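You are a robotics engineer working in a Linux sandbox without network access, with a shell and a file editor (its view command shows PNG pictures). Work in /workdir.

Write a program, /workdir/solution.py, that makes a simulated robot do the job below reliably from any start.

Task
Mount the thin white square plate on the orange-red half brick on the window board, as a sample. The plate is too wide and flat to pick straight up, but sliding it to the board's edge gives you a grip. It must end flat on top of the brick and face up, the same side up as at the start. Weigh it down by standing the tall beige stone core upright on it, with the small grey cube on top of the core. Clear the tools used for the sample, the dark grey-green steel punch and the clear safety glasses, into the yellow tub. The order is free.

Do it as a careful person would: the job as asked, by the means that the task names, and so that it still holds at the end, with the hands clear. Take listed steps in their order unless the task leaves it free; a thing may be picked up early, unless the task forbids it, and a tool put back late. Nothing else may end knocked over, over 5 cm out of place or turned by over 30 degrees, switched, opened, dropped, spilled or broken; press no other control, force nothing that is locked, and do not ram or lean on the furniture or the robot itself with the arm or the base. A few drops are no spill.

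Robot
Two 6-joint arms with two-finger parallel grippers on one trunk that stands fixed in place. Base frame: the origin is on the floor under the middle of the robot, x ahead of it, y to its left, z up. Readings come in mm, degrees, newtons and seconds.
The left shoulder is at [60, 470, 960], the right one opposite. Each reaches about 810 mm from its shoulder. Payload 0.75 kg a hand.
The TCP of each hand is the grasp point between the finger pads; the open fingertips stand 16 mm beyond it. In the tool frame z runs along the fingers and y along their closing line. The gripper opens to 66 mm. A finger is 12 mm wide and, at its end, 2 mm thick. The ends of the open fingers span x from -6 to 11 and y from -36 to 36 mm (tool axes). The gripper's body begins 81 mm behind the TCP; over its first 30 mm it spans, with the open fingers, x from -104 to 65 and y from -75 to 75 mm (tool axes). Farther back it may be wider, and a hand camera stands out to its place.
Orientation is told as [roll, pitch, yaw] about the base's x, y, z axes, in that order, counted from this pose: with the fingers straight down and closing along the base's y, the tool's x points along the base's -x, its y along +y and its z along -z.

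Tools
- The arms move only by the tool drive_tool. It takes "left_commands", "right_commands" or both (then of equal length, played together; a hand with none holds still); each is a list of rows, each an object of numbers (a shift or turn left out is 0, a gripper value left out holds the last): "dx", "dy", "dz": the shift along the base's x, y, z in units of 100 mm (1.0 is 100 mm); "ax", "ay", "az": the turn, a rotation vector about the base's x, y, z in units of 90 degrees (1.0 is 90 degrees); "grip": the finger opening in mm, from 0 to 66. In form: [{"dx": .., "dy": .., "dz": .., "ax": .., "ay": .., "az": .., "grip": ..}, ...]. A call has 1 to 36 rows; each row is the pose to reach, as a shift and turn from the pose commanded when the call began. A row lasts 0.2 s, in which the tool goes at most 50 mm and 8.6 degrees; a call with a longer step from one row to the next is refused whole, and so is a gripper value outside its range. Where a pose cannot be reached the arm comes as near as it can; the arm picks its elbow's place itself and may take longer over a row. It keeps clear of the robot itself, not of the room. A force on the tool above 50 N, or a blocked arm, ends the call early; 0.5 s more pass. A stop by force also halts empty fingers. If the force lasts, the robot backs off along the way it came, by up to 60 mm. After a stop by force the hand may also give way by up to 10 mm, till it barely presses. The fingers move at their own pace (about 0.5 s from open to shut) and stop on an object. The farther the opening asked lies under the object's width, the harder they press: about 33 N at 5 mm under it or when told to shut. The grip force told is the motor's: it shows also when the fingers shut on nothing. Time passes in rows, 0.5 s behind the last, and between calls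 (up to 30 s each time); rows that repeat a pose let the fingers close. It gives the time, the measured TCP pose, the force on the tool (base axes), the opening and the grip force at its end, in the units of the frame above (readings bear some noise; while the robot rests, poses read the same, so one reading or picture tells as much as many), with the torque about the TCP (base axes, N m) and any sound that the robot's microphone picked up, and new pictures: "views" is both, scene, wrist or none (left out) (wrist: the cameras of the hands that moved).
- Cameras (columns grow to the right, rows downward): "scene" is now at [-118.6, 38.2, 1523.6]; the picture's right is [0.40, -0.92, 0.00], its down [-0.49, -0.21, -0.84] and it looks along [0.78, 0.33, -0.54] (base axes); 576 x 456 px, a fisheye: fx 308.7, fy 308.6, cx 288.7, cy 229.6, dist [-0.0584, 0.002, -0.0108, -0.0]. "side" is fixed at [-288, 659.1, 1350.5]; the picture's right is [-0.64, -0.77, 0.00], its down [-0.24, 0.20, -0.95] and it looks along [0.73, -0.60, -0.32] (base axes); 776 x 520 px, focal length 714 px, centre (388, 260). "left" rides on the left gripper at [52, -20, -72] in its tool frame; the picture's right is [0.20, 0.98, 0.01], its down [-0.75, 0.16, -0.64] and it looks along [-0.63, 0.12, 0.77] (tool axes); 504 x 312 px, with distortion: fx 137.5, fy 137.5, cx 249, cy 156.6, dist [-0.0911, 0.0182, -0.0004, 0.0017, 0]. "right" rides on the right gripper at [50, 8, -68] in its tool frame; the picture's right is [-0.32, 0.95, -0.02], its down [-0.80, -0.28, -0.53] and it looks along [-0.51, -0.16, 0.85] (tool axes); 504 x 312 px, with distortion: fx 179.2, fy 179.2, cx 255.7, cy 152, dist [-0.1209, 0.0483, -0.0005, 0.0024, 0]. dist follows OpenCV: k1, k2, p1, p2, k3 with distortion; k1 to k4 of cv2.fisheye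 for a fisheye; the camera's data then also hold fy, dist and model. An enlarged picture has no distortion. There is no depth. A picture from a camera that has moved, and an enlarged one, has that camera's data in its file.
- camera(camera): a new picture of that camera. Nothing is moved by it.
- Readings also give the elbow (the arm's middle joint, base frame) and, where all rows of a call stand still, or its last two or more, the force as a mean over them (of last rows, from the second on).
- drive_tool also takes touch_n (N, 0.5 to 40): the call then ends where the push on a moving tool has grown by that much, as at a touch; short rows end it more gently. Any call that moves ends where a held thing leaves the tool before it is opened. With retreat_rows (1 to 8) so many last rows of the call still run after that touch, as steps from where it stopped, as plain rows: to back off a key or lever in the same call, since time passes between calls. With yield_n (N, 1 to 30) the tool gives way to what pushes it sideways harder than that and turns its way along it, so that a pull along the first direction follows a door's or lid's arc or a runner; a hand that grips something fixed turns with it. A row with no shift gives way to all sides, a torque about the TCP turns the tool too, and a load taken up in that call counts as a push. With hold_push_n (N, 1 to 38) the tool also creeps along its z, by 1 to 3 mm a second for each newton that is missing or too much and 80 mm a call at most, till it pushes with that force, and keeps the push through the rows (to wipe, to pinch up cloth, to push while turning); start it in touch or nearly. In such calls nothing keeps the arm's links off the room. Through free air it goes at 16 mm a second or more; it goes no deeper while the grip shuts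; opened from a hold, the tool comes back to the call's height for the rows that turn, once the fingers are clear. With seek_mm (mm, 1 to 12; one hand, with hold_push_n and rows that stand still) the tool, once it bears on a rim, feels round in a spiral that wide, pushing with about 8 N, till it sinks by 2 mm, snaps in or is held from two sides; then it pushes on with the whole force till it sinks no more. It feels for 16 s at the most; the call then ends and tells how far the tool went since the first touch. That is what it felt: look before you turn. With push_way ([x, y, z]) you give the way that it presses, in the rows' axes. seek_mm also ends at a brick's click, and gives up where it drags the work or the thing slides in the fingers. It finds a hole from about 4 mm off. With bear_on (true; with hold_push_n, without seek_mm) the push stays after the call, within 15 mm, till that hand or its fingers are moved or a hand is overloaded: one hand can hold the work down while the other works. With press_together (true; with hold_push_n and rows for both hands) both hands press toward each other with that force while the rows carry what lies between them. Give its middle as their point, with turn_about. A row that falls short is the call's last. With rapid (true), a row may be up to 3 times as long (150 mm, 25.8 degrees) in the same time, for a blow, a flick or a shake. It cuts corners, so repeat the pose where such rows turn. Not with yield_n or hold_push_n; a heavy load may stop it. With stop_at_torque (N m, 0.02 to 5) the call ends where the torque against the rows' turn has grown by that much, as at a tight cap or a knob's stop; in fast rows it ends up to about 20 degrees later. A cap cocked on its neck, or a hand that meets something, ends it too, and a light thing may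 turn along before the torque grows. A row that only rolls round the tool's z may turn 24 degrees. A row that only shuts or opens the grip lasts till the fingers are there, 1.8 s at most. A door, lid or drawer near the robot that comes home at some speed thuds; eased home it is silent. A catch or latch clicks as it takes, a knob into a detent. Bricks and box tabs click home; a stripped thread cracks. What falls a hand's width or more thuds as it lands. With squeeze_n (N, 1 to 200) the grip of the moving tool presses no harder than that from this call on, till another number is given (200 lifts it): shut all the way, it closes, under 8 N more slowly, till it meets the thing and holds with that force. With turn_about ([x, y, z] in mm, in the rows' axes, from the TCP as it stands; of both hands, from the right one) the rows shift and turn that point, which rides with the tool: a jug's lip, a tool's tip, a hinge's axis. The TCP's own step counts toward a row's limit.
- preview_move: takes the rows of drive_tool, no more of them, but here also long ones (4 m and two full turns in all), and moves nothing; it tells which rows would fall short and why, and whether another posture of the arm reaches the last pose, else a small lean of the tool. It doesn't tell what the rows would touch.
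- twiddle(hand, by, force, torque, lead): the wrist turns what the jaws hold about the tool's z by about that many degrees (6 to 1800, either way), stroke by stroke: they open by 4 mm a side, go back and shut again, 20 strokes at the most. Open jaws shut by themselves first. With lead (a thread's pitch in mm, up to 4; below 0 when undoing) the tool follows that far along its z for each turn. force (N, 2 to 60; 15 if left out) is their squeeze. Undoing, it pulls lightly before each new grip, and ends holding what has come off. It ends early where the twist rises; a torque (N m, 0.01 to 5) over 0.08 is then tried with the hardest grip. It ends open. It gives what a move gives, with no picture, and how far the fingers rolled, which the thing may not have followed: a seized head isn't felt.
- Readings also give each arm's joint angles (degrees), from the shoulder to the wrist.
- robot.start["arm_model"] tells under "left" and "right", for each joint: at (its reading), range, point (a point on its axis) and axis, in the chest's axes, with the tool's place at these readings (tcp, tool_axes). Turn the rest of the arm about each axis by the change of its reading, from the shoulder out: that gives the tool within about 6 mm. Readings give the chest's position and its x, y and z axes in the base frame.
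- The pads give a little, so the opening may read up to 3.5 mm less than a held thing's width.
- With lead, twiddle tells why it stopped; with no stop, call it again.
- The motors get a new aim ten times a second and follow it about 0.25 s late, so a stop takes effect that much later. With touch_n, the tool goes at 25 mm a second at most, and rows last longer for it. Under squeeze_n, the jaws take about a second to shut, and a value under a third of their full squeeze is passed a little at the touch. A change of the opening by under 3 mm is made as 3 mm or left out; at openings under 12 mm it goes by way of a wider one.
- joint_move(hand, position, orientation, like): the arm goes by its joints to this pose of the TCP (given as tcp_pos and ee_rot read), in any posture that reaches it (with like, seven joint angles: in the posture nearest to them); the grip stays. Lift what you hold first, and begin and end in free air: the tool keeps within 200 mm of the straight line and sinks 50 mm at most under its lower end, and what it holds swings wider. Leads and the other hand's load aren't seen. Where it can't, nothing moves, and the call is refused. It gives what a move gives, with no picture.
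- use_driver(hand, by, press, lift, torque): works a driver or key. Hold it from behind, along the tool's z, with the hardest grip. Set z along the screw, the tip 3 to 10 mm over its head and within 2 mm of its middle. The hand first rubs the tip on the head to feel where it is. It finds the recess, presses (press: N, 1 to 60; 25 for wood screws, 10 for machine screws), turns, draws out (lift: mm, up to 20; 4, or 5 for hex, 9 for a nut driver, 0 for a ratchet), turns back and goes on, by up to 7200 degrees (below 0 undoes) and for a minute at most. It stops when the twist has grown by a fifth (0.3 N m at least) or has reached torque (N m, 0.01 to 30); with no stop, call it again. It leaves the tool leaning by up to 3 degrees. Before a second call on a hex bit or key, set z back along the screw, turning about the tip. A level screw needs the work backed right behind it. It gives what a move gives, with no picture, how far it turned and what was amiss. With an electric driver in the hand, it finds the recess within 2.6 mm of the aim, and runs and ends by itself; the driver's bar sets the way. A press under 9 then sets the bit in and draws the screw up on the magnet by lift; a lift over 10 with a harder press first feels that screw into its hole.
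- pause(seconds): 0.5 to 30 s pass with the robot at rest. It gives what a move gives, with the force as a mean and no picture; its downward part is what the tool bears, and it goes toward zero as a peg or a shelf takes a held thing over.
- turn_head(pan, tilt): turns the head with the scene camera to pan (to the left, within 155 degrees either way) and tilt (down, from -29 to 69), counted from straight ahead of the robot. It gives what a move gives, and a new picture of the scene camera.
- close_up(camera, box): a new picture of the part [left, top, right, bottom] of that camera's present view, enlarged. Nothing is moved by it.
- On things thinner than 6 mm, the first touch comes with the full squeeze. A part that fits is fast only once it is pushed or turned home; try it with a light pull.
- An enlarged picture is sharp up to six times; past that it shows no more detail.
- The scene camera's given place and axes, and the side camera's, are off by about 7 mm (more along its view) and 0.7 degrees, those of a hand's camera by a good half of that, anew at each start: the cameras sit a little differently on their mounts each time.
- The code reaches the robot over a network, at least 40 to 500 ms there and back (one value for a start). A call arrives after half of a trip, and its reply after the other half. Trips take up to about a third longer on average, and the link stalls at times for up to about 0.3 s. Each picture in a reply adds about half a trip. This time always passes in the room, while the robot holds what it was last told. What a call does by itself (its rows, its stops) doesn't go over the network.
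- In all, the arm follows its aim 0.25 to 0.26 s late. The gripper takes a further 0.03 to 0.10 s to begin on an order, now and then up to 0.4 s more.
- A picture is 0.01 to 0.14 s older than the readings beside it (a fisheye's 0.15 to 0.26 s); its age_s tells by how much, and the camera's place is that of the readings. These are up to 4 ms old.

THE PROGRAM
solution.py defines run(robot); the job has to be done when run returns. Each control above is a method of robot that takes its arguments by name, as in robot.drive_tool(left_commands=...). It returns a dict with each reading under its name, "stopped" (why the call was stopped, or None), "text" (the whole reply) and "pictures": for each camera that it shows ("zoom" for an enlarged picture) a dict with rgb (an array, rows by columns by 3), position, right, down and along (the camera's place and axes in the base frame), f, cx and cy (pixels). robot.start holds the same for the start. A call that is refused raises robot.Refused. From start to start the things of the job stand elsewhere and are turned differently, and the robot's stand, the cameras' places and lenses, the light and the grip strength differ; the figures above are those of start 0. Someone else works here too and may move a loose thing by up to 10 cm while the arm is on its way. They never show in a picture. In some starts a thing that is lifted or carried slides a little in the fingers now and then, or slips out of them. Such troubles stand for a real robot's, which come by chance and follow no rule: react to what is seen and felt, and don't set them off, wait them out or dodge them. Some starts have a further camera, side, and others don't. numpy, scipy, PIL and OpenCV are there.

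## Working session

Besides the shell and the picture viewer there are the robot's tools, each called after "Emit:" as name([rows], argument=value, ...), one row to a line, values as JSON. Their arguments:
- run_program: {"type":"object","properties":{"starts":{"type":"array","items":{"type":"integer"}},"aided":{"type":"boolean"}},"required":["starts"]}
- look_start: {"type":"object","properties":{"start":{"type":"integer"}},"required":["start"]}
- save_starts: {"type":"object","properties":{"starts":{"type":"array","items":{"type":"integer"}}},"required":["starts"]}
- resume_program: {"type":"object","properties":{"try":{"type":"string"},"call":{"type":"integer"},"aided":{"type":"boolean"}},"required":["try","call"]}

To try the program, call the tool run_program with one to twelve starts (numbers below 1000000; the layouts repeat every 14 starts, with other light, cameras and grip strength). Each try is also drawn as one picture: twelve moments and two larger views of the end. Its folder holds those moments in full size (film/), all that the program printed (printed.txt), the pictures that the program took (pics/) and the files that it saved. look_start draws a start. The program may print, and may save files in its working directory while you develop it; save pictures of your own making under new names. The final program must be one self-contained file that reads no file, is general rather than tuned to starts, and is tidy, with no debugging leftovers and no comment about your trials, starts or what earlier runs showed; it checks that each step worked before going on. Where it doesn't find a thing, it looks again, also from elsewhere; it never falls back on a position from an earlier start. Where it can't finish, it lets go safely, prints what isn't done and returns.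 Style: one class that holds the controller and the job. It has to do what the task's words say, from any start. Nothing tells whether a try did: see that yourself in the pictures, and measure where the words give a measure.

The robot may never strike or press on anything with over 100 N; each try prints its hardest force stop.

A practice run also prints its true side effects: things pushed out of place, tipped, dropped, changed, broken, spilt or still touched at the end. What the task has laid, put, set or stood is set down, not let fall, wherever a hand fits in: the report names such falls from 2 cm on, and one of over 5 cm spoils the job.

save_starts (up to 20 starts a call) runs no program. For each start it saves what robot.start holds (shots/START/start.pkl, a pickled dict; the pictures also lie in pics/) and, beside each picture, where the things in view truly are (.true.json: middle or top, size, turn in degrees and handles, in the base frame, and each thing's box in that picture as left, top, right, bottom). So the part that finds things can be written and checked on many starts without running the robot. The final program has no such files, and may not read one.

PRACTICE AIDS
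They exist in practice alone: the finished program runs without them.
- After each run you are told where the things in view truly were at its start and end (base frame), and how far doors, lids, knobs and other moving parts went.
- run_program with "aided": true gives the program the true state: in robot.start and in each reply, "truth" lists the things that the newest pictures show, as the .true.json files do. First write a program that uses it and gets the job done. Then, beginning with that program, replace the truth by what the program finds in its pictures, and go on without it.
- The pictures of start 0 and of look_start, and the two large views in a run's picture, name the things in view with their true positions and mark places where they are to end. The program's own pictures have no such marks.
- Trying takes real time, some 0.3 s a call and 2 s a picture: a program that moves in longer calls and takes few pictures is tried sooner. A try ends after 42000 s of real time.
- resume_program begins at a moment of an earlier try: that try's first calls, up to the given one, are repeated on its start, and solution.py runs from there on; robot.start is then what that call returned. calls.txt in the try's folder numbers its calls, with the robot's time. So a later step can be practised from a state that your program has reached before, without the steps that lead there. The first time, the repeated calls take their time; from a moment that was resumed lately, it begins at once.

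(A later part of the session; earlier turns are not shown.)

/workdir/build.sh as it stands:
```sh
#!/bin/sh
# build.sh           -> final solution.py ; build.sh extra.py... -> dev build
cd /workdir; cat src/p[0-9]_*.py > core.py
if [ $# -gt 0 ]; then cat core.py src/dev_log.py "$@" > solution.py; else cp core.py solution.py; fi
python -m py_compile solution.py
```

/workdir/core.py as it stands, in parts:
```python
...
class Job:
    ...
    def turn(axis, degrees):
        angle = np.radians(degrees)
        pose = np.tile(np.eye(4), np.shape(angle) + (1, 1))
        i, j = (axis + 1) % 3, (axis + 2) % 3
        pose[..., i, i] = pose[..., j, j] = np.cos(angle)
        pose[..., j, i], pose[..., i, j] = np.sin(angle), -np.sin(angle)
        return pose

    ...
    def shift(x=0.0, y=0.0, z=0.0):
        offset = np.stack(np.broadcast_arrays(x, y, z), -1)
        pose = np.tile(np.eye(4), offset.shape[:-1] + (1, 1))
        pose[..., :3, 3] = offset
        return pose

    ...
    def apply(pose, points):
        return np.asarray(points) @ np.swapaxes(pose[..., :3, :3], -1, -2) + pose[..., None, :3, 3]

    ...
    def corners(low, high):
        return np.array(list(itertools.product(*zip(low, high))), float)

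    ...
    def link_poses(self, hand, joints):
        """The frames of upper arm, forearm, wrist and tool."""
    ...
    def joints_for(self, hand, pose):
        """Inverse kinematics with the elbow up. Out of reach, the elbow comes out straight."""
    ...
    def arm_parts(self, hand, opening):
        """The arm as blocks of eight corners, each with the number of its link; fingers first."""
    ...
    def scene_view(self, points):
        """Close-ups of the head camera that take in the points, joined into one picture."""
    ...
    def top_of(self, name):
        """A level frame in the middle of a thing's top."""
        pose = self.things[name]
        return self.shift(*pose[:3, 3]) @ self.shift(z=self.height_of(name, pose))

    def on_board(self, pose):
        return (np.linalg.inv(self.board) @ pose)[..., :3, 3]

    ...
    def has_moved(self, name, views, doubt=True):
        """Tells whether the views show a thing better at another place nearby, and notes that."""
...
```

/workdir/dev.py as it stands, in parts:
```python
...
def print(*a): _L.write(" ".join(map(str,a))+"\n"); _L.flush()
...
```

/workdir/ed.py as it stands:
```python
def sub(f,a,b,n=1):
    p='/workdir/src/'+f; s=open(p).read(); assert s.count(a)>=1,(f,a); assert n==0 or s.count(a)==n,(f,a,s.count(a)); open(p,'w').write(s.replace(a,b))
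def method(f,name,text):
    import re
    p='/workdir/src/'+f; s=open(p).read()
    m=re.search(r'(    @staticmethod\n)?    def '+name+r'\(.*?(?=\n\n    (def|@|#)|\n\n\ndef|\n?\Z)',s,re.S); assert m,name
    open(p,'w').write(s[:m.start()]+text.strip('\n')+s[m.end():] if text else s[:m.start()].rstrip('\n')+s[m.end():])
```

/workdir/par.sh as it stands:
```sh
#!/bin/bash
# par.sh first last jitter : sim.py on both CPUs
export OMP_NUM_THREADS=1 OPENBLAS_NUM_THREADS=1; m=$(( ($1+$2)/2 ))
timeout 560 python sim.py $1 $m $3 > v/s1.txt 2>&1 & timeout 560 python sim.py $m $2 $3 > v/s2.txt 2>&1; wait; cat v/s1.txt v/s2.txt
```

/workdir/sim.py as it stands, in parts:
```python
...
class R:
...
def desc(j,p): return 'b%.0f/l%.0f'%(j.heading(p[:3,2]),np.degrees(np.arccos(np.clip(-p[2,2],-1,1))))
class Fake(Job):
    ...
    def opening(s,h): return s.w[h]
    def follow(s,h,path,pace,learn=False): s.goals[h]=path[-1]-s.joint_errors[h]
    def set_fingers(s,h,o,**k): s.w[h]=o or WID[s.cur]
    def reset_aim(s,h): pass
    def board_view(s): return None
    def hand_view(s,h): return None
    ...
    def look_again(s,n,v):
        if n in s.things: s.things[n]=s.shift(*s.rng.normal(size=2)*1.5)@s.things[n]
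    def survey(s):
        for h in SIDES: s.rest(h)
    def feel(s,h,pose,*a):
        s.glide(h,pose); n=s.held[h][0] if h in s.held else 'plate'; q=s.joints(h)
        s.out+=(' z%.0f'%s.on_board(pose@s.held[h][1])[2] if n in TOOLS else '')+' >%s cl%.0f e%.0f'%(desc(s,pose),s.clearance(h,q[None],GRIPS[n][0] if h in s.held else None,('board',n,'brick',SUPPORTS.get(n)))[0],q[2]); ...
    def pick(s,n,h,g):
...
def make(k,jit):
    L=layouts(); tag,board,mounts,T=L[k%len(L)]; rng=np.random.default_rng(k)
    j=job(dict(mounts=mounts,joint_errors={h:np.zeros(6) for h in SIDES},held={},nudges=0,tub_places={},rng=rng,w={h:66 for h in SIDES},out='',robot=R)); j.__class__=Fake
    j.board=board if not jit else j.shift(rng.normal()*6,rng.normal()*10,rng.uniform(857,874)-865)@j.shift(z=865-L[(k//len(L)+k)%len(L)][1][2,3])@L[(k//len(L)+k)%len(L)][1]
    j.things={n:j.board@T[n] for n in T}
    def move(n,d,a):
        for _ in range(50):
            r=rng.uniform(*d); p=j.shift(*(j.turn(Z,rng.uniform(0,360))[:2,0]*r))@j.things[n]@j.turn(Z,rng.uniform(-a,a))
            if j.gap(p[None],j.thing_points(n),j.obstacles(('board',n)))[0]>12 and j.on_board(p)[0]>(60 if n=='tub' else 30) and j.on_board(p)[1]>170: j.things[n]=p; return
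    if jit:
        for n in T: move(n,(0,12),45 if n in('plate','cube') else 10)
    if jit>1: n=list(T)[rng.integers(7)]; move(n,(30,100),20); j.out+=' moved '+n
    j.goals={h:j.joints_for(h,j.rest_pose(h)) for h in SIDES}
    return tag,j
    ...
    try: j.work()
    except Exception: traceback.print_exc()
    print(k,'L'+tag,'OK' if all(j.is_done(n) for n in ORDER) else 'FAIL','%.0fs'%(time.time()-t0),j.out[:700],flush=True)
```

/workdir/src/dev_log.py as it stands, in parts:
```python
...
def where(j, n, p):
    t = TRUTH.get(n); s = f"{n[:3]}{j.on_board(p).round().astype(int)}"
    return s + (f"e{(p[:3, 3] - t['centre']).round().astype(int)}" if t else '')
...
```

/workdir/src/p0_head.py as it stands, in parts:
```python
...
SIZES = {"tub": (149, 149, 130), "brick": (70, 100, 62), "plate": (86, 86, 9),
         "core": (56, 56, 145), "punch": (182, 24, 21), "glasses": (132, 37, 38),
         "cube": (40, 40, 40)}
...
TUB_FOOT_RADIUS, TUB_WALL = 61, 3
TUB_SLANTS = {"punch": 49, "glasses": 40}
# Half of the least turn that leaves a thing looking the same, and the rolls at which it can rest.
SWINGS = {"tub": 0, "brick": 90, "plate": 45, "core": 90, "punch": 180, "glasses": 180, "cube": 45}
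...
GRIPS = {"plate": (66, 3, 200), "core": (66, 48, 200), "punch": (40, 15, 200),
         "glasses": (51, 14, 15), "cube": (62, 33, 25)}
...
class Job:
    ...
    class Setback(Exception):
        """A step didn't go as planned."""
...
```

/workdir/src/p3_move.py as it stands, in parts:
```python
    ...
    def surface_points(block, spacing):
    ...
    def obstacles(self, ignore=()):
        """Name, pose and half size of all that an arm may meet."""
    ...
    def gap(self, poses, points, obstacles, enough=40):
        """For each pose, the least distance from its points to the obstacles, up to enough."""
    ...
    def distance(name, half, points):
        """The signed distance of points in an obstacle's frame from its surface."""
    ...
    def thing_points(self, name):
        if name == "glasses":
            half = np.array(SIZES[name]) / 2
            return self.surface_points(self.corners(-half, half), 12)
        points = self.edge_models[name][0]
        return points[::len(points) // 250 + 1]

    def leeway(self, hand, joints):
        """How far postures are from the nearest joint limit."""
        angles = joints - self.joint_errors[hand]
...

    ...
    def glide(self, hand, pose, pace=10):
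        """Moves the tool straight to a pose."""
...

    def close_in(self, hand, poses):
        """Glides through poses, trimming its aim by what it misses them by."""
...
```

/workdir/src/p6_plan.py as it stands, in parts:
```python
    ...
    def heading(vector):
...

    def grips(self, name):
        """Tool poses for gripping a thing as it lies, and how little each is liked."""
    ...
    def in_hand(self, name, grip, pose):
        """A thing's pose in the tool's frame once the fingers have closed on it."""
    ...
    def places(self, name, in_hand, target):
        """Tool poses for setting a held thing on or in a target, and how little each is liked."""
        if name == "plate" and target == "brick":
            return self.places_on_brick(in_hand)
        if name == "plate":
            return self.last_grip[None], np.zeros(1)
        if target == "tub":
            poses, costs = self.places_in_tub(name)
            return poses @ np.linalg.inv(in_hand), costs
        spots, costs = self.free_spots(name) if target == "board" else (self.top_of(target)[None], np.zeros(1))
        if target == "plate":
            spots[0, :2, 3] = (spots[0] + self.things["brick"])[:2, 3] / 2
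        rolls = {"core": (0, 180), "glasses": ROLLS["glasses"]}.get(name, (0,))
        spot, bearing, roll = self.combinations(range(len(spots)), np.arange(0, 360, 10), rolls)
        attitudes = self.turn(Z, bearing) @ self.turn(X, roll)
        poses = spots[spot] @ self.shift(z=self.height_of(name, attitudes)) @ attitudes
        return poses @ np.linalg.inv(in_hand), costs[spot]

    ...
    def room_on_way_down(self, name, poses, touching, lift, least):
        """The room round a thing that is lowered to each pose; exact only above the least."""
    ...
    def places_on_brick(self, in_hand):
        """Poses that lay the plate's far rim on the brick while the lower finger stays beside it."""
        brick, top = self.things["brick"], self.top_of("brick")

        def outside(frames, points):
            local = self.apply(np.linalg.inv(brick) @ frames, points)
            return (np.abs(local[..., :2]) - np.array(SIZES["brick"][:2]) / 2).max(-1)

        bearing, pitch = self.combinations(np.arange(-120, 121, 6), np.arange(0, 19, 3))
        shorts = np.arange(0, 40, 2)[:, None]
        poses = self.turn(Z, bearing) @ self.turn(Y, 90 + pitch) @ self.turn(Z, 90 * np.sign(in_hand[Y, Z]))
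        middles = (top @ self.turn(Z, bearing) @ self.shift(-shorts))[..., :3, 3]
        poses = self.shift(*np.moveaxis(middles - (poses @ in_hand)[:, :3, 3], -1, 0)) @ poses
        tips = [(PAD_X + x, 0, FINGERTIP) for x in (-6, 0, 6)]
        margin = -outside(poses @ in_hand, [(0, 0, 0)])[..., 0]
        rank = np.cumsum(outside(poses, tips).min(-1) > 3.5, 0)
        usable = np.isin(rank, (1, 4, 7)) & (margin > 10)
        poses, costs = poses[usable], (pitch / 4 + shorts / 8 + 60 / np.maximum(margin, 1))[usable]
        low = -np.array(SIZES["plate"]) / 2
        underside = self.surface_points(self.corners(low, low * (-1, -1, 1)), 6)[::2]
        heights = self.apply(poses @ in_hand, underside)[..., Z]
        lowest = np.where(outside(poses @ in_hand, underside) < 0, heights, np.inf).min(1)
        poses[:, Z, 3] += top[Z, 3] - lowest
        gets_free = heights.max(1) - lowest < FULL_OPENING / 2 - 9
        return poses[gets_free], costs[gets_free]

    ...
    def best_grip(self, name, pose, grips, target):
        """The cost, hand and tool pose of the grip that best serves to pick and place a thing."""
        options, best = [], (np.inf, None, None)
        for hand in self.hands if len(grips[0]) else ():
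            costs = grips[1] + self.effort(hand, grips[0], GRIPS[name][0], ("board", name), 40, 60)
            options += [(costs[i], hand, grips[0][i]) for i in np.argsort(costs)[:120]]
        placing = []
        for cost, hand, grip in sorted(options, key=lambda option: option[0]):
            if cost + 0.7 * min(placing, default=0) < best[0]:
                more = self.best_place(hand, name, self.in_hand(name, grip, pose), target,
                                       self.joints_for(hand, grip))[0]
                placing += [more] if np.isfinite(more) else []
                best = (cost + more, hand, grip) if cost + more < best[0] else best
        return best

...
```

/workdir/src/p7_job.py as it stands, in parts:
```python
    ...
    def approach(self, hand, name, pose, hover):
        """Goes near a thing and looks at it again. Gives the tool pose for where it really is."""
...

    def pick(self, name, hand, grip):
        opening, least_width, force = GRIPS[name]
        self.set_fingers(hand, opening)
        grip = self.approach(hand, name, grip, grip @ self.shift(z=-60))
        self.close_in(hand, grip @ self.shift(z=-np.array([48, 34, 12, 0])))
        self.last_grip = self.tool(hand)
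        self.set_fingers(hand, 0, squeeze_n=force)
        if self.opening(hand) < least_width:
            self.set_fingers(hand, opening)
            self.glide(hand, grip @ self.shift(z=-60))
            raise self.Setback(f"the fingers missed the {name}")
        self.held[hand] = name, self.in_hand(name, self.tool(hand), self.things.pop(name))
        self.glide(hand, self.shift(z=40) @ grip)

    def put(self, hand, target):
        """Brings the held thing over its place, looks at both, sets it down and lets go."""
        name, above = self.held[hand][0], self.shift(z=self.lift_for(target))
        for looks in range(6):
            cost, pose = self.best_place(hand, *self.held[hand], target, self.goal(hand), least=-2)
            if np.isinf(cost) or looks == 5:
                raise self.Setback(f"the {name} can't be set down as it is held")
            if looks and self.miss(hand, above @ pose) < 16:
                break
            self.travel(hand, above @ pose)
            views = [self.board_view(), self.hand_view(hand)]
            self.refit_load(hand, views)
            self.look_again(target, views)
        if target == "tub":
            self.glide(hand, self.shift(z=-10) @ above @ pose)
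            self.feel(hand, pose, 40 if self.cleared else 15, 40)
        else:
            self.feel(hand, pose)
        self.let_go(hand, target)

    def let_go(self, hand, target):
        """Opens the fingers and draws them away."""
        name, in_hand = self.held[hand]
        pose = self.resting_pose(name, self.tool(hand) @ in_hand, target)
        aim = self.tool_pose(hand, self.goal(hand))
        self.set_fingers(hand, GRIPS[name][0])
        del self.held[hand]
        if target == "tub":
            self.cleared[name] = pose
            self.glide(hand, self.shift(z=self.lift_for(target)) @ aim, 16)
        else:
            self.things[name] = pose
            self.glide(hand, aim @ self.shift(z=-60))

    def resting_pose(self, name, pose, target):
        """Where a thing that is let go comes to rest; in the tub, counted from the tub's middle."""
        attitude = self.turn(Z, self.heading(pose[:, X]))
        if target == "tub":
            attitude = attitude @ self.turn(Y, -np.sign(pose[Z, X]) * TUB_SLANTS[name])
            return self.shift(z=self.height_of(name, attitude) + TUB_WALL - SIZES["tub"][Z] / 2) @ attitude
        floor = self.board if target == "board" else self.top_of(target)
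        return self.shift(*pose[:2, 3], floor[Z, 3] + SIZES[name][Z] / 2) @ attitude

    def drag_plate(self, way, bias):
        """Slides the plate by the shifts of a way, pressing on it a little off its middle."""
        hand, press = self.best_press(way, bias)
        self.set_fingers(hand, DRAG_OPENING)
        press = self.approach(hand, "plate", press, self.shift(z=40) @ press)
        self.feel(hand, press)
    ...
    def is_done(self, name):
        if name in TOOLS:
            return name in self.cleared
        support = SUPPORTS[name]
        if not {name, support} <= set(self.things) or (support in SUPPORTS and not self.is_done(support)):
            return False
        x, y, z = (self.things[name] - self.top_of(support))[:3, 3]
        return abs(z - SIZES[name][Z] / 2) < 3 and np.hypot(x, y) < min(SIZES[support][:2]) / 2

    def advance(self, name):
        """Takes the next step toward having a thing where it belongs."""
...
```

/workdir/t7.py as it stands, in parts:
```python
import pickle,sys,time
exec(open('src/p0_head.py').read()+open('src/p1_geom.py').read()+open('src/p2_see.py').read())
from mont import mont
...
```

```bash
cd /workdir && python - <<'E'
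from ed import *
method('p6_plan.py','places_in_tub','''
    def tub_relief(self, floor):
        """How high a thing has to stay over each spot of the tub's floor, in steps of 2 mm."""
        x, y, z = np.mgrid[-80:81:2, -80:81:2, 0:200:2]
        taken = np.hypot(x, y) > SIZES["tub"][X] / 2 - TUB_WALL
        for name, pose, half in self.obstacles():
            if name in ("tub", *self.cleared):
                local = self.apply(np.linalg.inv(pose) @ floor, np.stack([x, y, z], -1))
                taken |= self.distance(name, half, local) < 4
        return (taken * z).max(-1)

    def places_in_tub(self, name):
        """Poses in which a tool, lowered aslant, comes to stand in the tub, with their costs.

        The first tool's foot goes near the middle, which leaves half of the tub to the second.
        """
        floor = self.shift(*self.things["tub"][:2, 3], self.board[Z, 3] + TUB_WALL)
        if name not in self.tub_places:
            ranges = np.array([(0, 360), (50, 90), (-30, 45), (-40, 40), (-40, 40)])
            ranges[3:] *= bool(self.cleared)
            count = 100000 if self.cleared else 10000
            samples = np.random.default_rng(0).uniform(*ranges.T, (count, 5))
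            bearing, slant, ahead, aside, roll = samples.T
            poses = (self.turn(Z, bearing) @ self.shift(ahead, aside) @ self.turn(Y, -slant)
                     @ self.turn(X, roll) @ self.turn(Z, 180 * np.arange(count)))
            relief, heights = self.tub_relief(floor), np.zeros(count)
            for point in self.thing_points(name):
                at = poses[:, :3] @ np.r_[point, 1]
                rows, columns = np.clip(at[:, :2].T / 2 + 40.5, 0, 80).astype(int)
                heights = np.maximum(heights, relief[rows, columns] - at[:, Z])
            poses[:, Z, 3] = heights
            costs = ((heights - 60) / 12) ** 2 + np.abs(roll) / 15
            if not self.cleared:
                foot = ahead - heights / np.tan(np.radians(slant))
                top = foot + SIZES["tub"][Z] / np.tan(np.radians(slant))
                costs = (np.abs(foot + 8) + np.abs(TUB_FOOT_RADIUS - top)) / 3
            best = np.argsort(np.where(heights < 105, costs, np.inf))[:min((heights < 105).sum(), 600)]
            self.tub_places[name] = poses[best], costs[best]
        return floor @ self.tub_places[name][0], self.tub_places[name][1]
''')
method('p7_job.py','resting_pose','''
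    def resting_pose(self, name, pose, target):
        """Where a thing that is let go comes to rest; in the tub, counted from the tub's middle."""
        attitude = self.turn(Z, self.heading(pose[:, X]))
        if target == "tub":
            points = self.apply(pose, self.thing_points(name))
            foot = self.shift(*points[points[:, Z].argmin()]) @ attitude
            falls = self.turn(Y, np.sign(pose[Z, X]) * np.arange(45))
            poses = self.shift(*-self.things["tub"][:3, 3]) @ foot @ falls @ np.linalg.inv(foot) @ pose
            tub = "tub", np.eye(4), np.array(SIZES["tub"]) / 2
            return poses[np.argmax(self.gap(poses, self.thing_points(name), [tub]) < 1)]
        floor = self.board if target == "board" else self.top_of(target)
        return self.shift(*pose[:2, 3], floor[Z, 3] + SIZES[name][Z] / 2) @ attitude
''')
sub('p0_head.py','TUB_SLANTS = {"punch": 49, "glasses": 40}\n','')
sub('p6_plan.py','.min(-1) > 3.5, 0)','.min(-1) > 6, 0)')
sub('p7_job.py','''            self.feel(hand, pose)
        self.let_go(hand, target)
''','''            self.feel(hand, pose)
        self.check_still_there(hand, target)
        if target == "brick":
            self.check_lower_finger(hand)
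        self.let_go(hand, target)

    def check_still_there(self, hand, name):
        """Takes a last look at a thing before the fingers open or close."""
        if name in self.things:
            space = self.things[name][:3, 3] + self.corners((-130, -130, -50), (130, 130, 50))
            if self.has_moved(name, [self.scene_view(space), self.hand_view(hand)], doubt=False):
                raise self.Setback(f"someone has moved the {name}")

    def check_lower_finger(self, hand):
        """Opens the fingers a little. If that lifts the hand, the lower one is over the brick."""
        tool = self.tool(hand)
        self.set_fingers(hand, 26)
        if self.tool(hand)[Z, 3] > tool[Z, 3] + 3:
            self.set_fingers(hand, 0)
            self.things["brick"] = self.shift(*-7 * tool[:2, Z]) @ self.things["brick"]
            raise self.Setback("the lower finger bears on the brick")
''')
method('p7_job.py','pick','''
    def pick(self, name, hand, grip):
        opening, least_width, force = GRIPS[name]
        self.set_fingers(hand, opening)
        grip = self.approach(hand, name, grip, grip @ self.shift(z=-60))
        try:
            self.close_in(hand, grip @ self.shift(z=-np.array([48, 34, 12, 0])))
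            self.check_still_there(hand, name)
            self.last_grip = self.tool(hand)
            self.set_fingers(hand, 0, squeeze_n=force)
            if self.opening(hand) < least_width:
                raise self.Setback(f"the fingers missed the {name}")
        except self.Setback:
            self.set_fingers(hand, opening)
            self.glide(hand, grip @ self.shift(z=-60))
            raise
        self.held[hand] = name, self.in_hand(name, self.tool(hand), self.things.pop(name))
        self.glide(hand, self.shift(z=40) @ grip)
''')
sub('p6_plan.py','''in sorted(options, key=lambda option: option[0]):
            if cost + 20''','''in sorted(options, key=lambda option: option[0])[:12]:
            if cost + 20''')
s=open('sim.py').read()
s=s.replace("path,pace,learn=False","path,pace").replace("nudges=0,","nudges=0,trim=np.zeros(3),")
s=s.replace("""        if n in s.things: s.things[n]=s.shift(*s.rng.normal(size=2)*1.5)@s.things[n]
""","""        return False
    def evidence_near(s,*a): pass
    def check_still_there(s,*a): pass
    def confirm(s,n,p,e): return 1,s.shift(*s.rng.normal(size=2)*1.5)@p
""").replace("; return np.eye(4)","")
s=s.replace("""' z%.0f'%s.on_board(pose@s.held[h][1])[2] if""","""' z%.0f s%.0f r%.0f'%(s.on_board(pose@s.held[h][1])[2],np.degrees(np.arcsin((pose@s.held[h][1])[2,0])),s.room_on_way_down(n,(pose@s.held[h][1])[None],('board',n),100,-9)[0]) if""")
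open('sim.py','w').write(s)
E
./build.sh; ./par.sh 0 11 0
```

```text
Traceback (most recent call last):
  File "/workdir/sim.py", line 60, in <module>
    try: j.work()
         ~~~~~~^^
  File "/workdir/core.py", line 1481, in work
    if not self.attempt(self.advance, name):
           ~~~~~~~~~~~~^^^^^^^^^^^^^^^^^^^^
  File "/workdir/core.py", line 1463, in attempt
    action(*arguments)
    ~~~~~~^^^^^^^^^^^^
  File "/workdir/core.py", line 1445, in advance
    self.pick(name, hand, grip)
    ~~~~~~~~~^^^^^^^^^^^^^^^^^^
  File "/workdir/sim.py", line 28, in pick
    s.cur=n; q=s.joints_for(h,g); s.out+=' | %s %s %s cl%.0f e%.0f'%(n[:3],h[0],desc(s,g),s.clearance(h,q[None],GRIPS[n][0],('board',n))[0],q[2]); Job.pick(s,n,h,g)
                                                                                                                                                   ~~~~~~~~^^^^^^^^^
  File "/workdir/core.py", line 1323, in pick
    grip = self.approach(hand, name, grip, grip @ self.shift(z=-60))
  File "/workdir/core.py", line 1309, in approach
    self.travel(hand, hover)
    ~~~~~~~~~~~^^^^^^^^^^^^^
  File "/workdir/core.py", line 585, in travel
    self.learn_lags(hand)
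    ~~~~~~~~~~~~~~~^^^^^^
  File "/workdir/core.py", line 535, in learn_lags
    loads, slack = self.joint_loads(hand, self.goal(hand)), self.slack[hand]
                                                            ^^^^^^^^^^
AttributeError: 'Fake' object has no attribute 'slack'
0 L3 FAIL 1s  | pun l b-93/l15 cl2 e111
Traceback (most recent call last):
  File "/workdir/sim.py", line 60, in <module>
    try: j.work()
         ~~~~~~^^
  File "/workdir/core.py", line 1481, in work
    if not self.attempt(self.advance, name):
           ~~~~~~~~~~~~^^^^^^^^^^^^^^^^^^^^
  File "/workdir/core.py", line 1463, in attempt
    action(*arguments)
    ~~~~~~^^^^^^^^^^^^
  File "/workdir/core.py", line 1445, in advance
    self.pick(name, hand, grip)
    ~~~~~~~~~^^^^^^^^^^^^^^^^^^
  File "/workdir/sim.py", line 28, in pick
    s.cur=n; q=s.joints_for(h,g); s.out+=' | %s %s %s cl%.0f e%.0f'%(n[:3],h[0],desc(s,g),s.clearance(h,q[None],GRIPS[n][0],('board',n))[0],q[2]); Job.pick(s,n,h,g)
                                                                                                                                                   ~~~~~~~~^^^^^^^^^
  File "/workdir/core.py", line 1323, in pick
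    grip = self.approach(hand, name, grip, grip @ self.shift(z=-60))
  File "/workdir/core.py", line 1309, in approach
    self.travel(hand, hover)
    ~~~~~~~~~~~^^^^^^^^^^^^^
  File "/workdir/core.py", line 585, in travel
    self.learn_lags(hand)
    ~~~~~~~~~~~~~~~^^^^^^
  File "/workdir/core.py", line 535, in learn_lags
    loads, slack = self.joint_loads(hand, self.goal(hand)), self.slack[hand]
                                                            ^^^^^^^^^^
AttributeError: 'Fake' object has no attribute 'slack'
1 L14 FAIL 1s  | pun l b97/l30 cl5 e73
Traceback (most recent call last):
  File "/workdir/sim.py", line 60, in <module>
    try: j.work()
         ~~~~~~^^
  File "/workdir/core.py", line 1481, in work
    if not self.attempt(self.advance, name):
           ~~~~~~~~~~~~^^^^^^^^^^^^^^^^^^^^
  File "/workdir/core.py", line 1463, in attempt
    action(*arguments)
    ~~~~~~^^^^^^^^^^^^
  File "/workdir/core.py", line 1445, in advance
    self.pick(name, hand, grip)
    ~~~~~~~~~^^^^^^^^^^^^^^^^^^
  File "/workdir/sim.py", line 28, in pick
    s.cur=n; q=s.joints_for(h,g); s.out+=' | %s %s %s cl%.0f e%.0f'%(n[:3],h[0],desc(s,g),s.clearance(h,q[None],GRIPS[n][0],('board',n))[0],q[2]); Job.pick(s,n,h,g)
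                                                                                                                                                   ~~~~~~~~^^^^^^^^^
  File "/workdir/core.py", line 1323, in pick
    grip = self.approach(hand, name, grip, grip @ self.shift(z=-60))
  File "/workdir/core.py", line 1309, in approach
    self.travel(hand, hover)
    ~~~~~~~~~~~^^^^^^^^^^^^^
  File "/workdir/core.py", line 585, in travel
    self.learn_lags(hand)
    ~~~~~~~~~~~~~~~^^^^^^
  File "/workdir/core.py", line 535, in learn_lags
    loads, slack = self.joint_loads(hand, self.goal(hand)), self.slack[hand]
                                                            ^^^^^^^^^^
AttributeError: 'Fake' object has no attribute 'slack'
2 L15 FAIL 1s  | pun l b88/l25 cl3 e53
Traceback (most recent call last):
  File "/workdir/sim.py", line 60, in <module>
    try: j.work()
         ~~~~~~^^
  File "/workdir/core.py", line 1481, in work
    if not self.attempt(self.advance, name):
           ~~~~~~~~~~~~^^^^^^^^^^^^^^^^^^^^
  File "/workdir/core.py", line 1463, in attempt
    action(*arguments)
    ~~~~~~^^^^^^^^^^^^
  File "/workdir/core.py", line 1445, in advance
    self.pick(name, hand, grip)
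    ~~~~~~~~~^^^^^^^^^^^^^^^^^^
  File "/workdir/sim.py", line 28, in pick
    s.cur=n; q=s.joints_for(h,g); s.out+=' | %s %s %s cl%.0f e%.0f'%(n[:3],h[0],desc(s,g),s.clearance(h,q[None],GRIPS[n][0],('board',n))[0],q[2]); Job.pick(s,n,h,g)
                                                                                                                                                   ~~~~~~~~^^^^^^^^^
  File "/workdir/core.py", line 1323, in pick
    grip = self.approach(hand, name, grip, grip @ self.shift(z=-60))
  File "/workdir/core.py", line 1309, in approach
    self.travel(hand, hover)
    ~~~~~~~~~~~^^^^^^^^^^^^^
  File "/workdir/core.py", line 585, in travel
    self.learn_lags(hand)
    ~~~~~~~~~~~~~~~^^^^^^
  File "/workdir/core.py", line 535, in learn_lags
    loads, slack = self.joint_loads(hand, self.goal(hand)), self.slack[hand]
                                                            ^^^^^^^^^^
AttributeError: 'Fake' object has no attribute 'slack'
3 L16 FAIL 1s  | pun l b68/l30 cl11 e63
Traceback (most recent call last):
  File "/workdir/sim.py", line 60, in <module>
    try: j.work()
         ~~~~~~^^
  File "/workdir/core.py", line 1481, in work
    if not self.attempt(self.advance, name):
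           ~~~~~~~~~~~~^^^^^^^^^^^^^^^^^^^^
  File "/workdir/core.py", line 1463, in attempt
    action(*arguments)
    ~~~~~~^^^^^^^^^^^^
  File "/workdir/core.py", line 1445, in advance
    self.pick(name, hand, grip)
    ~~~~~~~~~^^^^^^^^^^^^^^^^^^
  File "/workdir/sim.py", line 28, in pick
    s.cur=n; q=s.joints_for(h,g); s.out+=' | %s %s %s cl%.0f e%.0f'%(n[:3],h[0],desc(s,g),s.clearance(h,q[None],GRIPS[n][0],('board',n))[0],q[2]); Job.pick(s,n,h,g)
                                                                                                                                                   ~~~~~~~~^^^^^^^^^
  File "/workdir/core.py", line 1323, in pick
    grip = self.approach(hand, name, grip, grip @ self.shift(z=-60))
  File "/workdir/core.py", line 1309, in approach
    self.travel(hand, hover)
    ~~~~~~~~~~~^^^^^^^^^^^^^
  File "/workdir/core.py", line 585, in travel
    self.learn_lags(hand)
    ~~~~~~~~~~~~~~~^^^^^^
  File "/workdir/core.py", line 535, in learn_lags
    loads, slack = self.joint_loads(hand, self.goal(hand)), self.slack[hand]
                                                            ^^^^^^^^^^
AttributeError: 'Fake' object has no attribute 'slack'
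4 L18 FAIL 1s  | pun l b109/l15 cl19 e53
Traceback (most recent call last):
  File "/workdir/sim.py", line 60, in <module>
    try: j.work()
         ~~~~~~^^
  File "/workdir/core.py", line 1481, in work
    if not self.attempt(self.advance, name):
           ~~~~~~~~~~~~^^^^^^^^^^^^^^^^^^^^
  File "/workdir/core.py", line 1463, in attempt
    action(*arguments)
    ~~~~~~^^^^^^^^^^^^
  File "/workdir/core.py", line 1445, in advance
    self.pick(name, hand, grip)
    ~~~~~~~~~^^^^^^^^^^^^^^^^^^
  File "/workdir/sim.py", line 28, in pick
    s.cur=n; q=s.joints_for(h,g); s.out+=' | %s %s %s cl%.0f e%.0f'%(n[:3],h[0],desc(s,g),s.clearance(h,q[None],GRIPS[n][0],('board',n))[0],q[2]); Job.pick(s,n,h,g)
                                                                                                                                                   ~~~~~~~~^^^^^^^^^
  File "/workdir/core.py", line 1323, in pick
    grip = self.approach(hand, name, grip, grip @ self.shift(z=-60))
  File "/workdir/core.py", line 1309, in approach
    self.travel(hand, hover)
    ~~~~~~~~~~~^^^^^^^^^^^^^
  File "/workdir/core.py", line 585, in travel
    self.learn_lags(hand)
    ~~~~~~~~~~~~~~~^^^^^^
  File "/workdir/core.py", line 535, in learn_lags
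    loads, slack = self.joint_loads(hand, self.goal(hand)), self.slack[hand]
                                                            ^^^^^^^^^^
AttributeError: 'Fake' object has no attribute 'slack'
5 L19 FAIL 1s  | pun l b89/l30 cl2 e66
Traceback (most recent call last):
  File "/workdir/sim.py", line 60, in <module>
    try: j.work()
         ~~~~~~^^
  File "/workdir/core.py", line 1481, in work
    if not self.attempt(self.advance, name):
           ~~~~~~~~~~~~^^^^^^^^^^^^^^^^^^^^
  File "/workdir/core.py", line 1463, in attempt
    action(*arguments)
    ~~~~~~^^^^^^^^^^^^
  File "/workdir/core.py", line 1445, in advance
    self.pick(name, hand, grip)
    ~~~~~~~~~^^^^^^^^^^^^^^^^^^
  File "/workdir/sim.py", line 28, in pick
    s.cur=n; q=s.joints_for(h,g); s.out+=' | %s %s %s cl%.0f e%.0f'%(n[:3],h[0],desc(s,g),s.clearance(h,q[None],GRIPS[n][0],('board',n))[0],q[2]); Job.pick(s,n,h,g)
                                                                                                                                                   ~~~~~~~~^^^^^^^^^
  File "/workdir/core.py", line 1323, in pick
    grip = self.approach(hand, name, grip, grip @ self.shift(z=-60))
  File "/workdir/core.py", line 1309, in approach
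    self.travel(hand, hover)
    ~~~~~~~~~~~^^^^^^^^^^^^^
  File "/workdir/core.py", line 585, in travel
    self.learn_lags(hand)
    ~~~~~~~~~~~~~~~^^^^^^
  File "/workdir/core.py", line 535, in learn_lags
    loads, slack = self.joint_loads(hand, self.goal(hand)), self.slack[hand]
                                                            ^^^^^^^^^^
AttributeError: 'Fake' object has no attribute 'slack'
6 L21 FAIL 1s  | pun l b90/l30 cl9 e83
Traceback (most recent call last):
  File "/workdir/sim.py", line 60, in <module>
    try: j.work()
         ~~~~~~^^
  File "/workdir/core.py", line 1481, in work
    if not self.attempt(self.advance, name):
           ~~~~~~~~~~~~^^^^^^^^^^^^^^^^^^^^
  File "/workdir/core.py", line 1463, in attempt
    action(*arguments)
    ~~~~~~^^^^^^^^^^^^
  File "/workdir/core.py", line 1445, in advance
    self.pick(name, hand, grip)
    ~~~~~~~~~^^^^^^^^^^^^^^^^^^
  File "/workdir/sim.py", line 28, in pick
    s.cur=n; q=s.joints_for(h,g); s.out+=' | %s %s %s cl%.0f e%.0f'%(n[:3],h[0],desc(s,g),s.clearance(h,q[None],GRIPS[n][0],('board',n))[0],q[2]); Job.pick(s,n,h,g)
                                                                                                                                                   ~~~~~~~~^^^^^^^^^
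  File "/workdir/core.py", line 1323, in pick
    grip = self.approach(hand, name, grip, grip @ self.shift(z=-60))
  File "/workdir/core.py", line 1309, in approach
    self.travel(hand, hover)
    ~~~~~~~~~~~^^^^^^^^^^^^^
  File "/workdir/core.py", line 585, in travel
    self.learn_lags(hand)
    ~~~~~~~~~~~~~~~^^^^^^
  File "/workdir/core.py", line 535, in learn_lags
    loads, slack = self.joint_loads(hand, self.goal(hand)), self.slack[hand]
                                                            ^^^^^^^^^^
AttributeError: 'Fake' object has no attribute 'slack'
7 L25 FAIL 1s  | pun l b-96/l20 cl27 e80
Traceback (most recent call last):
  File "/workdir/sim.py", line 60, in <module>
    try: j.work()
         ~~~~~~^^
  File "/workdir/core.py", line 1481, in work
    if not self.attempt(self.advance, name):
           ~~~~~~~~~~~~^^^^^^^^^^^^^^^^^^^^
  File "/workdir/core.py", line 1463, in attempt
    action(*arguments)
    ~~~~~~^^^^^^^^^^^^
  File "/workdir/core.py", line 1445, in advance
    self.pick(name, hand, grip)
    ~~~~~~~~~^^^^^^^^^^^^^^^^^^
  File "/workdir/sim.py", line 28, in pick
    s.cur=n; q=s.joints_for(h,g); s.out+=' | %s %s %s cl%.0f e%.0f'%(n[:3],h[0],desc(s,g),s.clearance(h,q[None],GRIPS[n][0],('board',n))[0],q[2]); Job.pick(s,n,h,g)
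                                                                                                                                                   ~~~~~~~~^^^^^^^^^
  File "/workdir/core.py", line 1323, in pick
    grip = self.approach(hand, name, grip, grip @ self.shift(z=-60))
  File "/workdir/core.py", line 1309, in approach
    self.travel(hand, hover)
    ~~~~~~~~~~~^^^^^^^^^^^^^
  File "/workdir/core.py", line 585, in travel
    self.learn_lags(hand)
    ~~~~~~~~~~~~~~~^^^^^^
  File "/workdir/core.py", line 535, in learn_lags
    loads, slack = self.joint_loads(hand, self.goal(hand)), self.slack[hand]
                                                            ^^^^^^^^^^
AttributeError: 'Fake' object has no attribute 'slack'
8 L20 FAIL 1s  | pun l b98/l30 cl23 e80
Traceback (most recent call last):
  File "/workdir/sim.py", line 60, in <module>
    try: j.work()
         ~~~~~~^^
  File "/workdir/core.py", line 1481, in work
    if not self.attempt(self.advance, name):
           ~~~~~~~~~~~~^^^^^^^^^^^^^^^^^^^^
  File "/workdir/core.py", line 1463, in attempt
    action(*arguments)
    ~~~~~~^^^^^^^^^^^^
  File "/workdir/core.py", line 1445, in advance
    self.pick(name, hand, grip)
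    ~~~~~~~~~^^^^^^^^^^^^^^^^^^
  File "/workdir/sim.py", line 28, in pick
    s.cur=n; q=s.joints_for(h,g); s.out+=' | %s %s %s cl%.0f e%.0f'%(n[:3],h[0],desc(s,g),s.clearance(h,q[None],GRIPS[n][0],('board',n))[0],q[2]); Job.pick(s,n,h,g)
                                                                                                                                                   ~~~~~~~~^^^^^^^^^
  File "/workdir/core.py", line 1323, in pick
    grip = self.approach(hand, name, grip, grip @ self.shift(z=-60))
  File "/workdir/core.py", line 1309, in approach
    self.travel(hand, hover)
    ~~~~~~~~~~~^^^^^^^^^^^^^
  File "/workdir/core.py", line 585, in travel
    self.learn_lags(hand)
    ~~~~~~~~~~~~~~~^^^^^^
  File "/workdir/core.py", line 535, in learn_lags
    loads, slack = self.joint_loads(hand, self.goal(hand)), self.slack[hand]
                                                            ^^^^^^^^^^
AttributeError: 'Fake' object has no attribute 'slack'
9 L22 FAIL 1s  | pun l b112/l30 cl27 e90
Traceback (most recent call last):
  File "/workdir/sim.py", line 60, in <module>
    try: j.work()
         ~~~~~~^^
  File "/workdir/core.py", line 1481, in work
    if not self.attempt(self.advance, name):
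           ~~~~~~~~~~~~^^^^^^^^^^^^^^^^^^^^
  File "/workdir/core.py", line 1463, in attempt
    action(*arguments)
    ~~~~~~^^^^^^^^^^^^
  File "/workdir/core.py", line 1445, in advance
    self.pick(name, hand, grip)
    ~~~~~~~~~^^^^^^^^^^^^^^^^^^
  File "/workdir/sim.py", line 28, in pick
    s.cur=n; q=s.joints_for(h,g); s.out+=' | %s %s %s cl%.0f e%.0f'%(n[:3],h[0],desc(s,g),s.clearance(h,q[None],GRIPS[n][0],('board',n))[0],q[2]); Job.pick(s,n,h,g)
                                                                                                                                                   ~~~~~~~~^^^^^^^^^
  File "/workdir/core.py", line 1323, in pick
    grip = self.approach(hand, name, grip, grip @ self.shift(z=-60))
  File "/workdir/core.py", line 1309, in approach
    self.travel(hand, hover)
    ~~~~~~~~~~~^^^^^^^^^^^^^
  File "/workdir/core.py", line 585, in travel
    self.learn_lags(hand)
    ~~~~~~~~~~~~~~~^^^^^^
  File "/workdir/core.py", line 535, in learn_lags
    loads, slack = self.joint_loads(hand, self.goal(hand)), self.slack[hand]
                                                            ^^^^^^^^^^
AttributeError: 'Fake' object has no attribute 'slack'
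10 L26 FAIL 1s  | pun l b-81/l35 cl5 e102
```

```bash
cd /workdir && sed -i 's/    def reset_aim(s,h): pass/    def reset_aim(s,h): pass\n    def learn_lags(s,h): pass/; s/except Exception: traceback.print_exc()/except Exception: print(traceback.format_exc()[-500:]); break/' sim.py && ./par.sh 0 11 0 | head -30
```

```text
0 L3 OK 66s  | pun l b-93/l15 cl2 e111 z88 s67 r15 >b44/l53 cl1 e125 | gla l b-89/l25 cl24 e126 z83 s69 r4 >b20/l45 cl15 e130 | drag >b165/l0 cl40 e63 [-51  -2] | pla r b23/l70 cl16 e109 >b-6/l90 cl34 e113 | drag >b150/l0 cl40 e92 [24 -3] | cor r b0/l40 cl13 e86 >b15/l39 cl40 e102 | cub l b13/l50 cl10 e88 >b-70/l50 cl40 e54
1 L14 OK 60s  | pun l b97/l30 cl5 e73 z88 s67 r15 >b44/l36 cl14 e114 | gla l b-84/l30 cl24 e125 z77 s68 r4 >b47/l37 cl17 e113 | drag >b-30/l36 cl18 e79 [-181   58] | pla r b27/l64 cl20 e78 >b6/l87 cl40 e108 | drag >b45/l12 cl40 e73 [14  1] | cor r b10/l50 cl14 e64 >b3/l50 cl40 e81 | cub l b73/l45 cl17 e80 >b-50/l45 cl40 e57
2 L15 OK 58s  | pun l b88/l25 cl3 e53 z88 s67 r15 >b44/l41 cl7 e86 | gla l b80/l30 cl24 e64 z83 s-72 r4 >b28/l43 cl17 e98 | drag >b-90/l20 cl40 e66 [-18  10] | pla r b18/l73 cl30 e102 >b0/l87 cl40 e120 | drag >b-15/l0 cl39 e73 [12  0] | cor r b50/l30 cl12 e66 >b73/l28 cl40 e84 | cub l b-24/l55 cl2 e84 >b-60/l56 cl40 e45
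3 L16 OK 42s  | pun l b68/l30 cl11 e63 z88 s67 r15 >b-67/l37 cl13 e94 | gla l b68/l30 cl24 e85 z83 s68 r4 >b-59/l35 cl24 e96 | drag >b-45/l36 cl34 e64 [-138   52] | pla l b-40/l70 cl29 e128 >b-36/l84 cl40 e98 | drag >b-15/l0 cl37 e79 [11 -8] | cor r b0/l30 cl12 e81 >b6/l30 cl40 e86 | cub l b11/l50 cl12 e63 >b-60/l51 cl40 e49
4 L18 FAIL 81s  | pun l b109/l15 cl19 e53 z89 s70 r15 >b35/l56 cl-1 e104 | gla l b96/l30 cl24 e69 z73 s-65 r4 >b29/l35 cl16 e96 | drag >b-15/l24 cl34 e61 [-103   -2] | pla l b-42/l73 cl34 e127 >b-12/l87 cl40 e74 | drag >b-0/l0 cl37 e70 [23 -5] | cor r b30/l30 cl12 e66 >b15/l30 cl40 e81 !!no hand gets at the cube !!no hand gets at the cube !!no hand gets at the cube !!no hand gets at the cube
5 L19 OK 77s  | pun l b89/l30 cl2 e66 z88 s67 r15 >b44/l36 cl17 e109 | gla l b90/l25 cl24 e69 z83 s69 r4 >b20/l42 cl19 e121 | drag >b-30/l20 cl29 e61 [-143   35] | pla l b-23/l67 cl14 e118 >b-18/l87 cl26 e73 | drag >b15/l12 cl40 e98 [14 -4] | cor r b0/l30 cl12 e90 >b8/l30 cl40 e93 | cub l b-5/l50 cl13 e99 >b-70/l50 cl40 e47
6 L21 OK 48s  | pun l b90/l30 cl9 e83 z88 s67 r15 >b44/l36 cl18 e108 | gla l b-106/l25 cl21 e119 z77 s68 r4 >b47/l42 cl12 e111 | drag >b-30/l36 cl31 e93 [-159   51] | pla l b34/l67 cl19 e94 >b-6/l87 cl35 e87 | cor l b-60/l40 cl13 e68 >b-94/l40 cl40 e69 | cub l b-7/l45 cl15 e110 >b-50/l46 cl40 e73
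7 L25 OK 50s  | pun l b-96/l20 cl27 e80 z85 s63 r15 >b35/l43 cl2 e104 | gla l b84/l30 cl24 e72 z93 s64 r4 >b40/l34 cl25 e91 | drag >b-45/l36 cl22 e51 [-157   86] | pla l b-25/l70 cl31 e125 >b-30/l87 cl40 e100 | drag >b180/l0 cl40 e68 [ 23 -13] | cor r b0/l40 cl13 e70 >b-3/l39 cl40 e81 | cub l b-8/l50 cl8 e79 >b-60/l49 cl40 e51
8 L20 FAIL 59s  | pun l b98/l30 cl23 e80 z88 s67 r15 >b44/l40 cl13 e121 | gla l b93/l30 cl24 e83 z77 s68 r4 >b47/l36 cl17 e117 | drag >b-90/l12 cl40 e78 [-91   7] | pla r b30/l61 cl15 e101 >b18/l87 cl33 e131 | drag >b165/l0 cl40 e76 [23  7] | cor l b-10/l60 cl15 e66 >b-26/l60 cl40 e69 !!no hand gets at the cube !!no hand gets at the cube !!no hand gets at the cube !!no hand gets at the cube
9 L22 OK 42s  | pun l b112/l30 cl27 e90 z88 s67 r16 >b-52/l36 cl18 e111 | gla l b97/l30 cl24 e124 z79 s-66 r3 >b-42/l37 cl22 e116 | drag >b-135/l0 cl36 e87 [-89  14] | pla l b32/l58 cl17 e104 >b0/l87 cl26 e97 | drag >b-30/l12 cl40 e78 [14  0] | cor l b-70/l30 cl12 e75 >b-96/l29 cl40 e76 | cub l b-2/l45 cl8 e106 >b-30/l43 cl40 e82
10 L26 OK 55s  | pun l b-81/l35 cl5 e102 z89 s-65 r11 >b44/l30 cl5 e93 | gla l b-84/l30 cl24 e114 z82 s62 r4 >b51/l33 cl20 e89 | drag >b-45/l36 cl32 e58 [-158   22] | pla r b35/l67 cl18 e125 >b-6/l87 cl24 e121 | drag >b-15/l12 cl40 e88 [24 -3] | cor r b-10/l50 cl14 e91 >b-9/l51 cl40 e98 | cub l b60/l30 cl19 e61 RELAY >b15/l30 cl40 e64 | cub r b15/l30 cl24 e60 >b-0/l30 cl40 e78
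```

```bash
cd /workdir && python - <<'E'
from ed import *
sub('p6_plan.py','taken = np.hypot(x, y) > SIZES["tub"][X] / 2 - TUB_WALL','taken = (np.hypot(x, y) > SIZES["tub"][X] / 2) & (z < SIZES["tub"][Z])')
E
./build.sh; cat >> off.py <<'E'
PARTS='f f k k rail d405 cam motor wrist fore upper'.split()
def why(j,h,pose,opening,touching):
    q=j.joints_for(h,pose[None]); links=j.link_poses(h,q); R=[]
    for k,(link,b) in enumerate(j.arm_parts(h,opening)):
        for o in j.obstacles(touching if k<2 else ()):
            R.append((j.gap(links[link],j.surface_points(b,9),[o],60)[0]-(0 if k<2 else 2 if link==3 else 10),PARTS[k],o[0]))
    r=min(R); return '%s-%s %.0f lee%.0f'%(r[1],r[2],r[0],j.leeway(h,q)[0])
E
cat > t22.py <<'E'
from sim import *
for k in range(11):
    tag,j=make(k,0); print(tag,j.board[:3,3].round(),'%.0f'%j.heading(j.board[:,0]),*['%s%s%.0f'%(n[:3],j.on_board(p)[:2].round().astype(int),(j.heading(p[:,0])-j.heading(j.board[:,0])+45)%90-45) for n,p in j.things.items()])
for k in (4,8):
    tag,j=make(k,0); del j.things['punch'],j.things['glasses'],j.things['plate']
    G,c=j.grips('cube')
    for g in G[::2]:
        w=why(j,'left',g,62,('board','cube'))
        if int(w.split()[-2])>-8: print(desc(j,g),w,'|',why(j,'left',j.shift(z=40)@g,62,('board','cube')),'|',why(j,'right',g,62,('board','cube')))
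    print()
E
python t22.py
```

```text
3 [ 246. -318.  877.] -2 tub[136 718]5 bri[ 41 199]-6 pla[ 70 339]-20 cor[195 215]7 pun[107 534]-1 gla[ 51 492]3 cub[222 449]15
14 [ 365. -286.  860.] 7 tub[161 695]21 bri[ 49 233]4 pla[192 331]-30 cor[219 208]40 pun[ 97 498]0 gla[ 29 440]-1 cub[181 558]-24
15 [ 356. -368.  866.] -2 tub[150 696]-15 bri[ 37 247]1 pla[ 37 375]-27 cor[156 284]39 pun[ 78 543]-0 gla[ 22 555]-8 cub[187 438]-22
16 [ 301. -330.  858.] -5 tub[158 655]-4 bri[ 48 218]-8 pla[161 320]10 cor[156 209]19 pun[ 85 488]-17 gla[ 35 553]-17 cub[216 429]16
18 [ 330. -314.  873.] -2 tub[166 663]-6 bri[ 50 214]5 pla[116 340]2 cor[167 244]27 pun[120 499]21 gla[ 45 552]8 cub[214 526]2
19 [ 264. -364.  871.] 2 tub[165 672]-8 bri[ 72 232]1 pla[161 344]20 cor[161 225]-10 pun[105 505]-3 gla[ 41 502]-2 cub[183 440]-7
21 [ 294. -236.  868.] -1 tub[162 683]-2 bri[ 43 207]-1 pla[179 337]-13 cor[182 246]15 pun[107 500]1 gla[ 38 464]-15 cub[222 487]-6
25 [ 318. -324.  862.] -5 tub[131 700]7 bri[ 53 240]-15 pla[182 312]24 cor[213 218]-22 pun[114 472]-1 gla[ 23 542]-1 cub[197 425]-3
20 [ 285. -302.  866.] 5 tub[175 692]-13 bri[ 83 215]30 pla[109 345]-19 cor[214 260]41 pun[128 514]3 gla[ 43 503]-2 cub[223 412]-41
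22 [ 262. -176.  861.] -3 tub[152 681]1 bri[ 42 208]0 pla[103 326]3 cor[128 192]19 pun[106 501]25 gla[ 15 628]10 cub[232 399]1
26 [ 287. -348.  862.] -5 tub[161 712]-14 bri[ 98 203]-10 pla[178 326]-5 cor[215 191]24 pun[104 500]14 gla[ 40 446]11 cub[172 553]-25
b0/l35 rail-tub -3 lee31 | rail-tub -3 lee36 | cam-board 11 lee-6
b0/l45 rail-tub -3 lee23 | rail-tub -3 lee27 | cam-board 1 lee-6
b0/l55 rail-tub -3 lee23 | rail-tub -3 lee24 | cam-board -9 lee-6
b90/l40 rail-window -7 lee-6 | rail-window -1 lee-6 | fore-core -8 lee-6
b90/l50 k-cube -6 lee-6 | rail-window 6 lee-6 | fore-core -22 lee-6
b-0/l25 rail-tub -3 lee35 | rail-tub -2 lee32 | k-board 28 lee-6

b-36/l45 f-window -1 lee-0 | f-window -1 lee6 | f-brick -8 lee-6
b-36/l55 f-window -2 lee3 | f-window -2 lee-3 | f-brick -11 lee-6
b54/l50 f-window -3 lee16 | f-window -3 lee18 | f-window -3 lee14
b54/l60 f-window -4 lee11 | f-window -4 lee14 | cam-board -7 lee1
```

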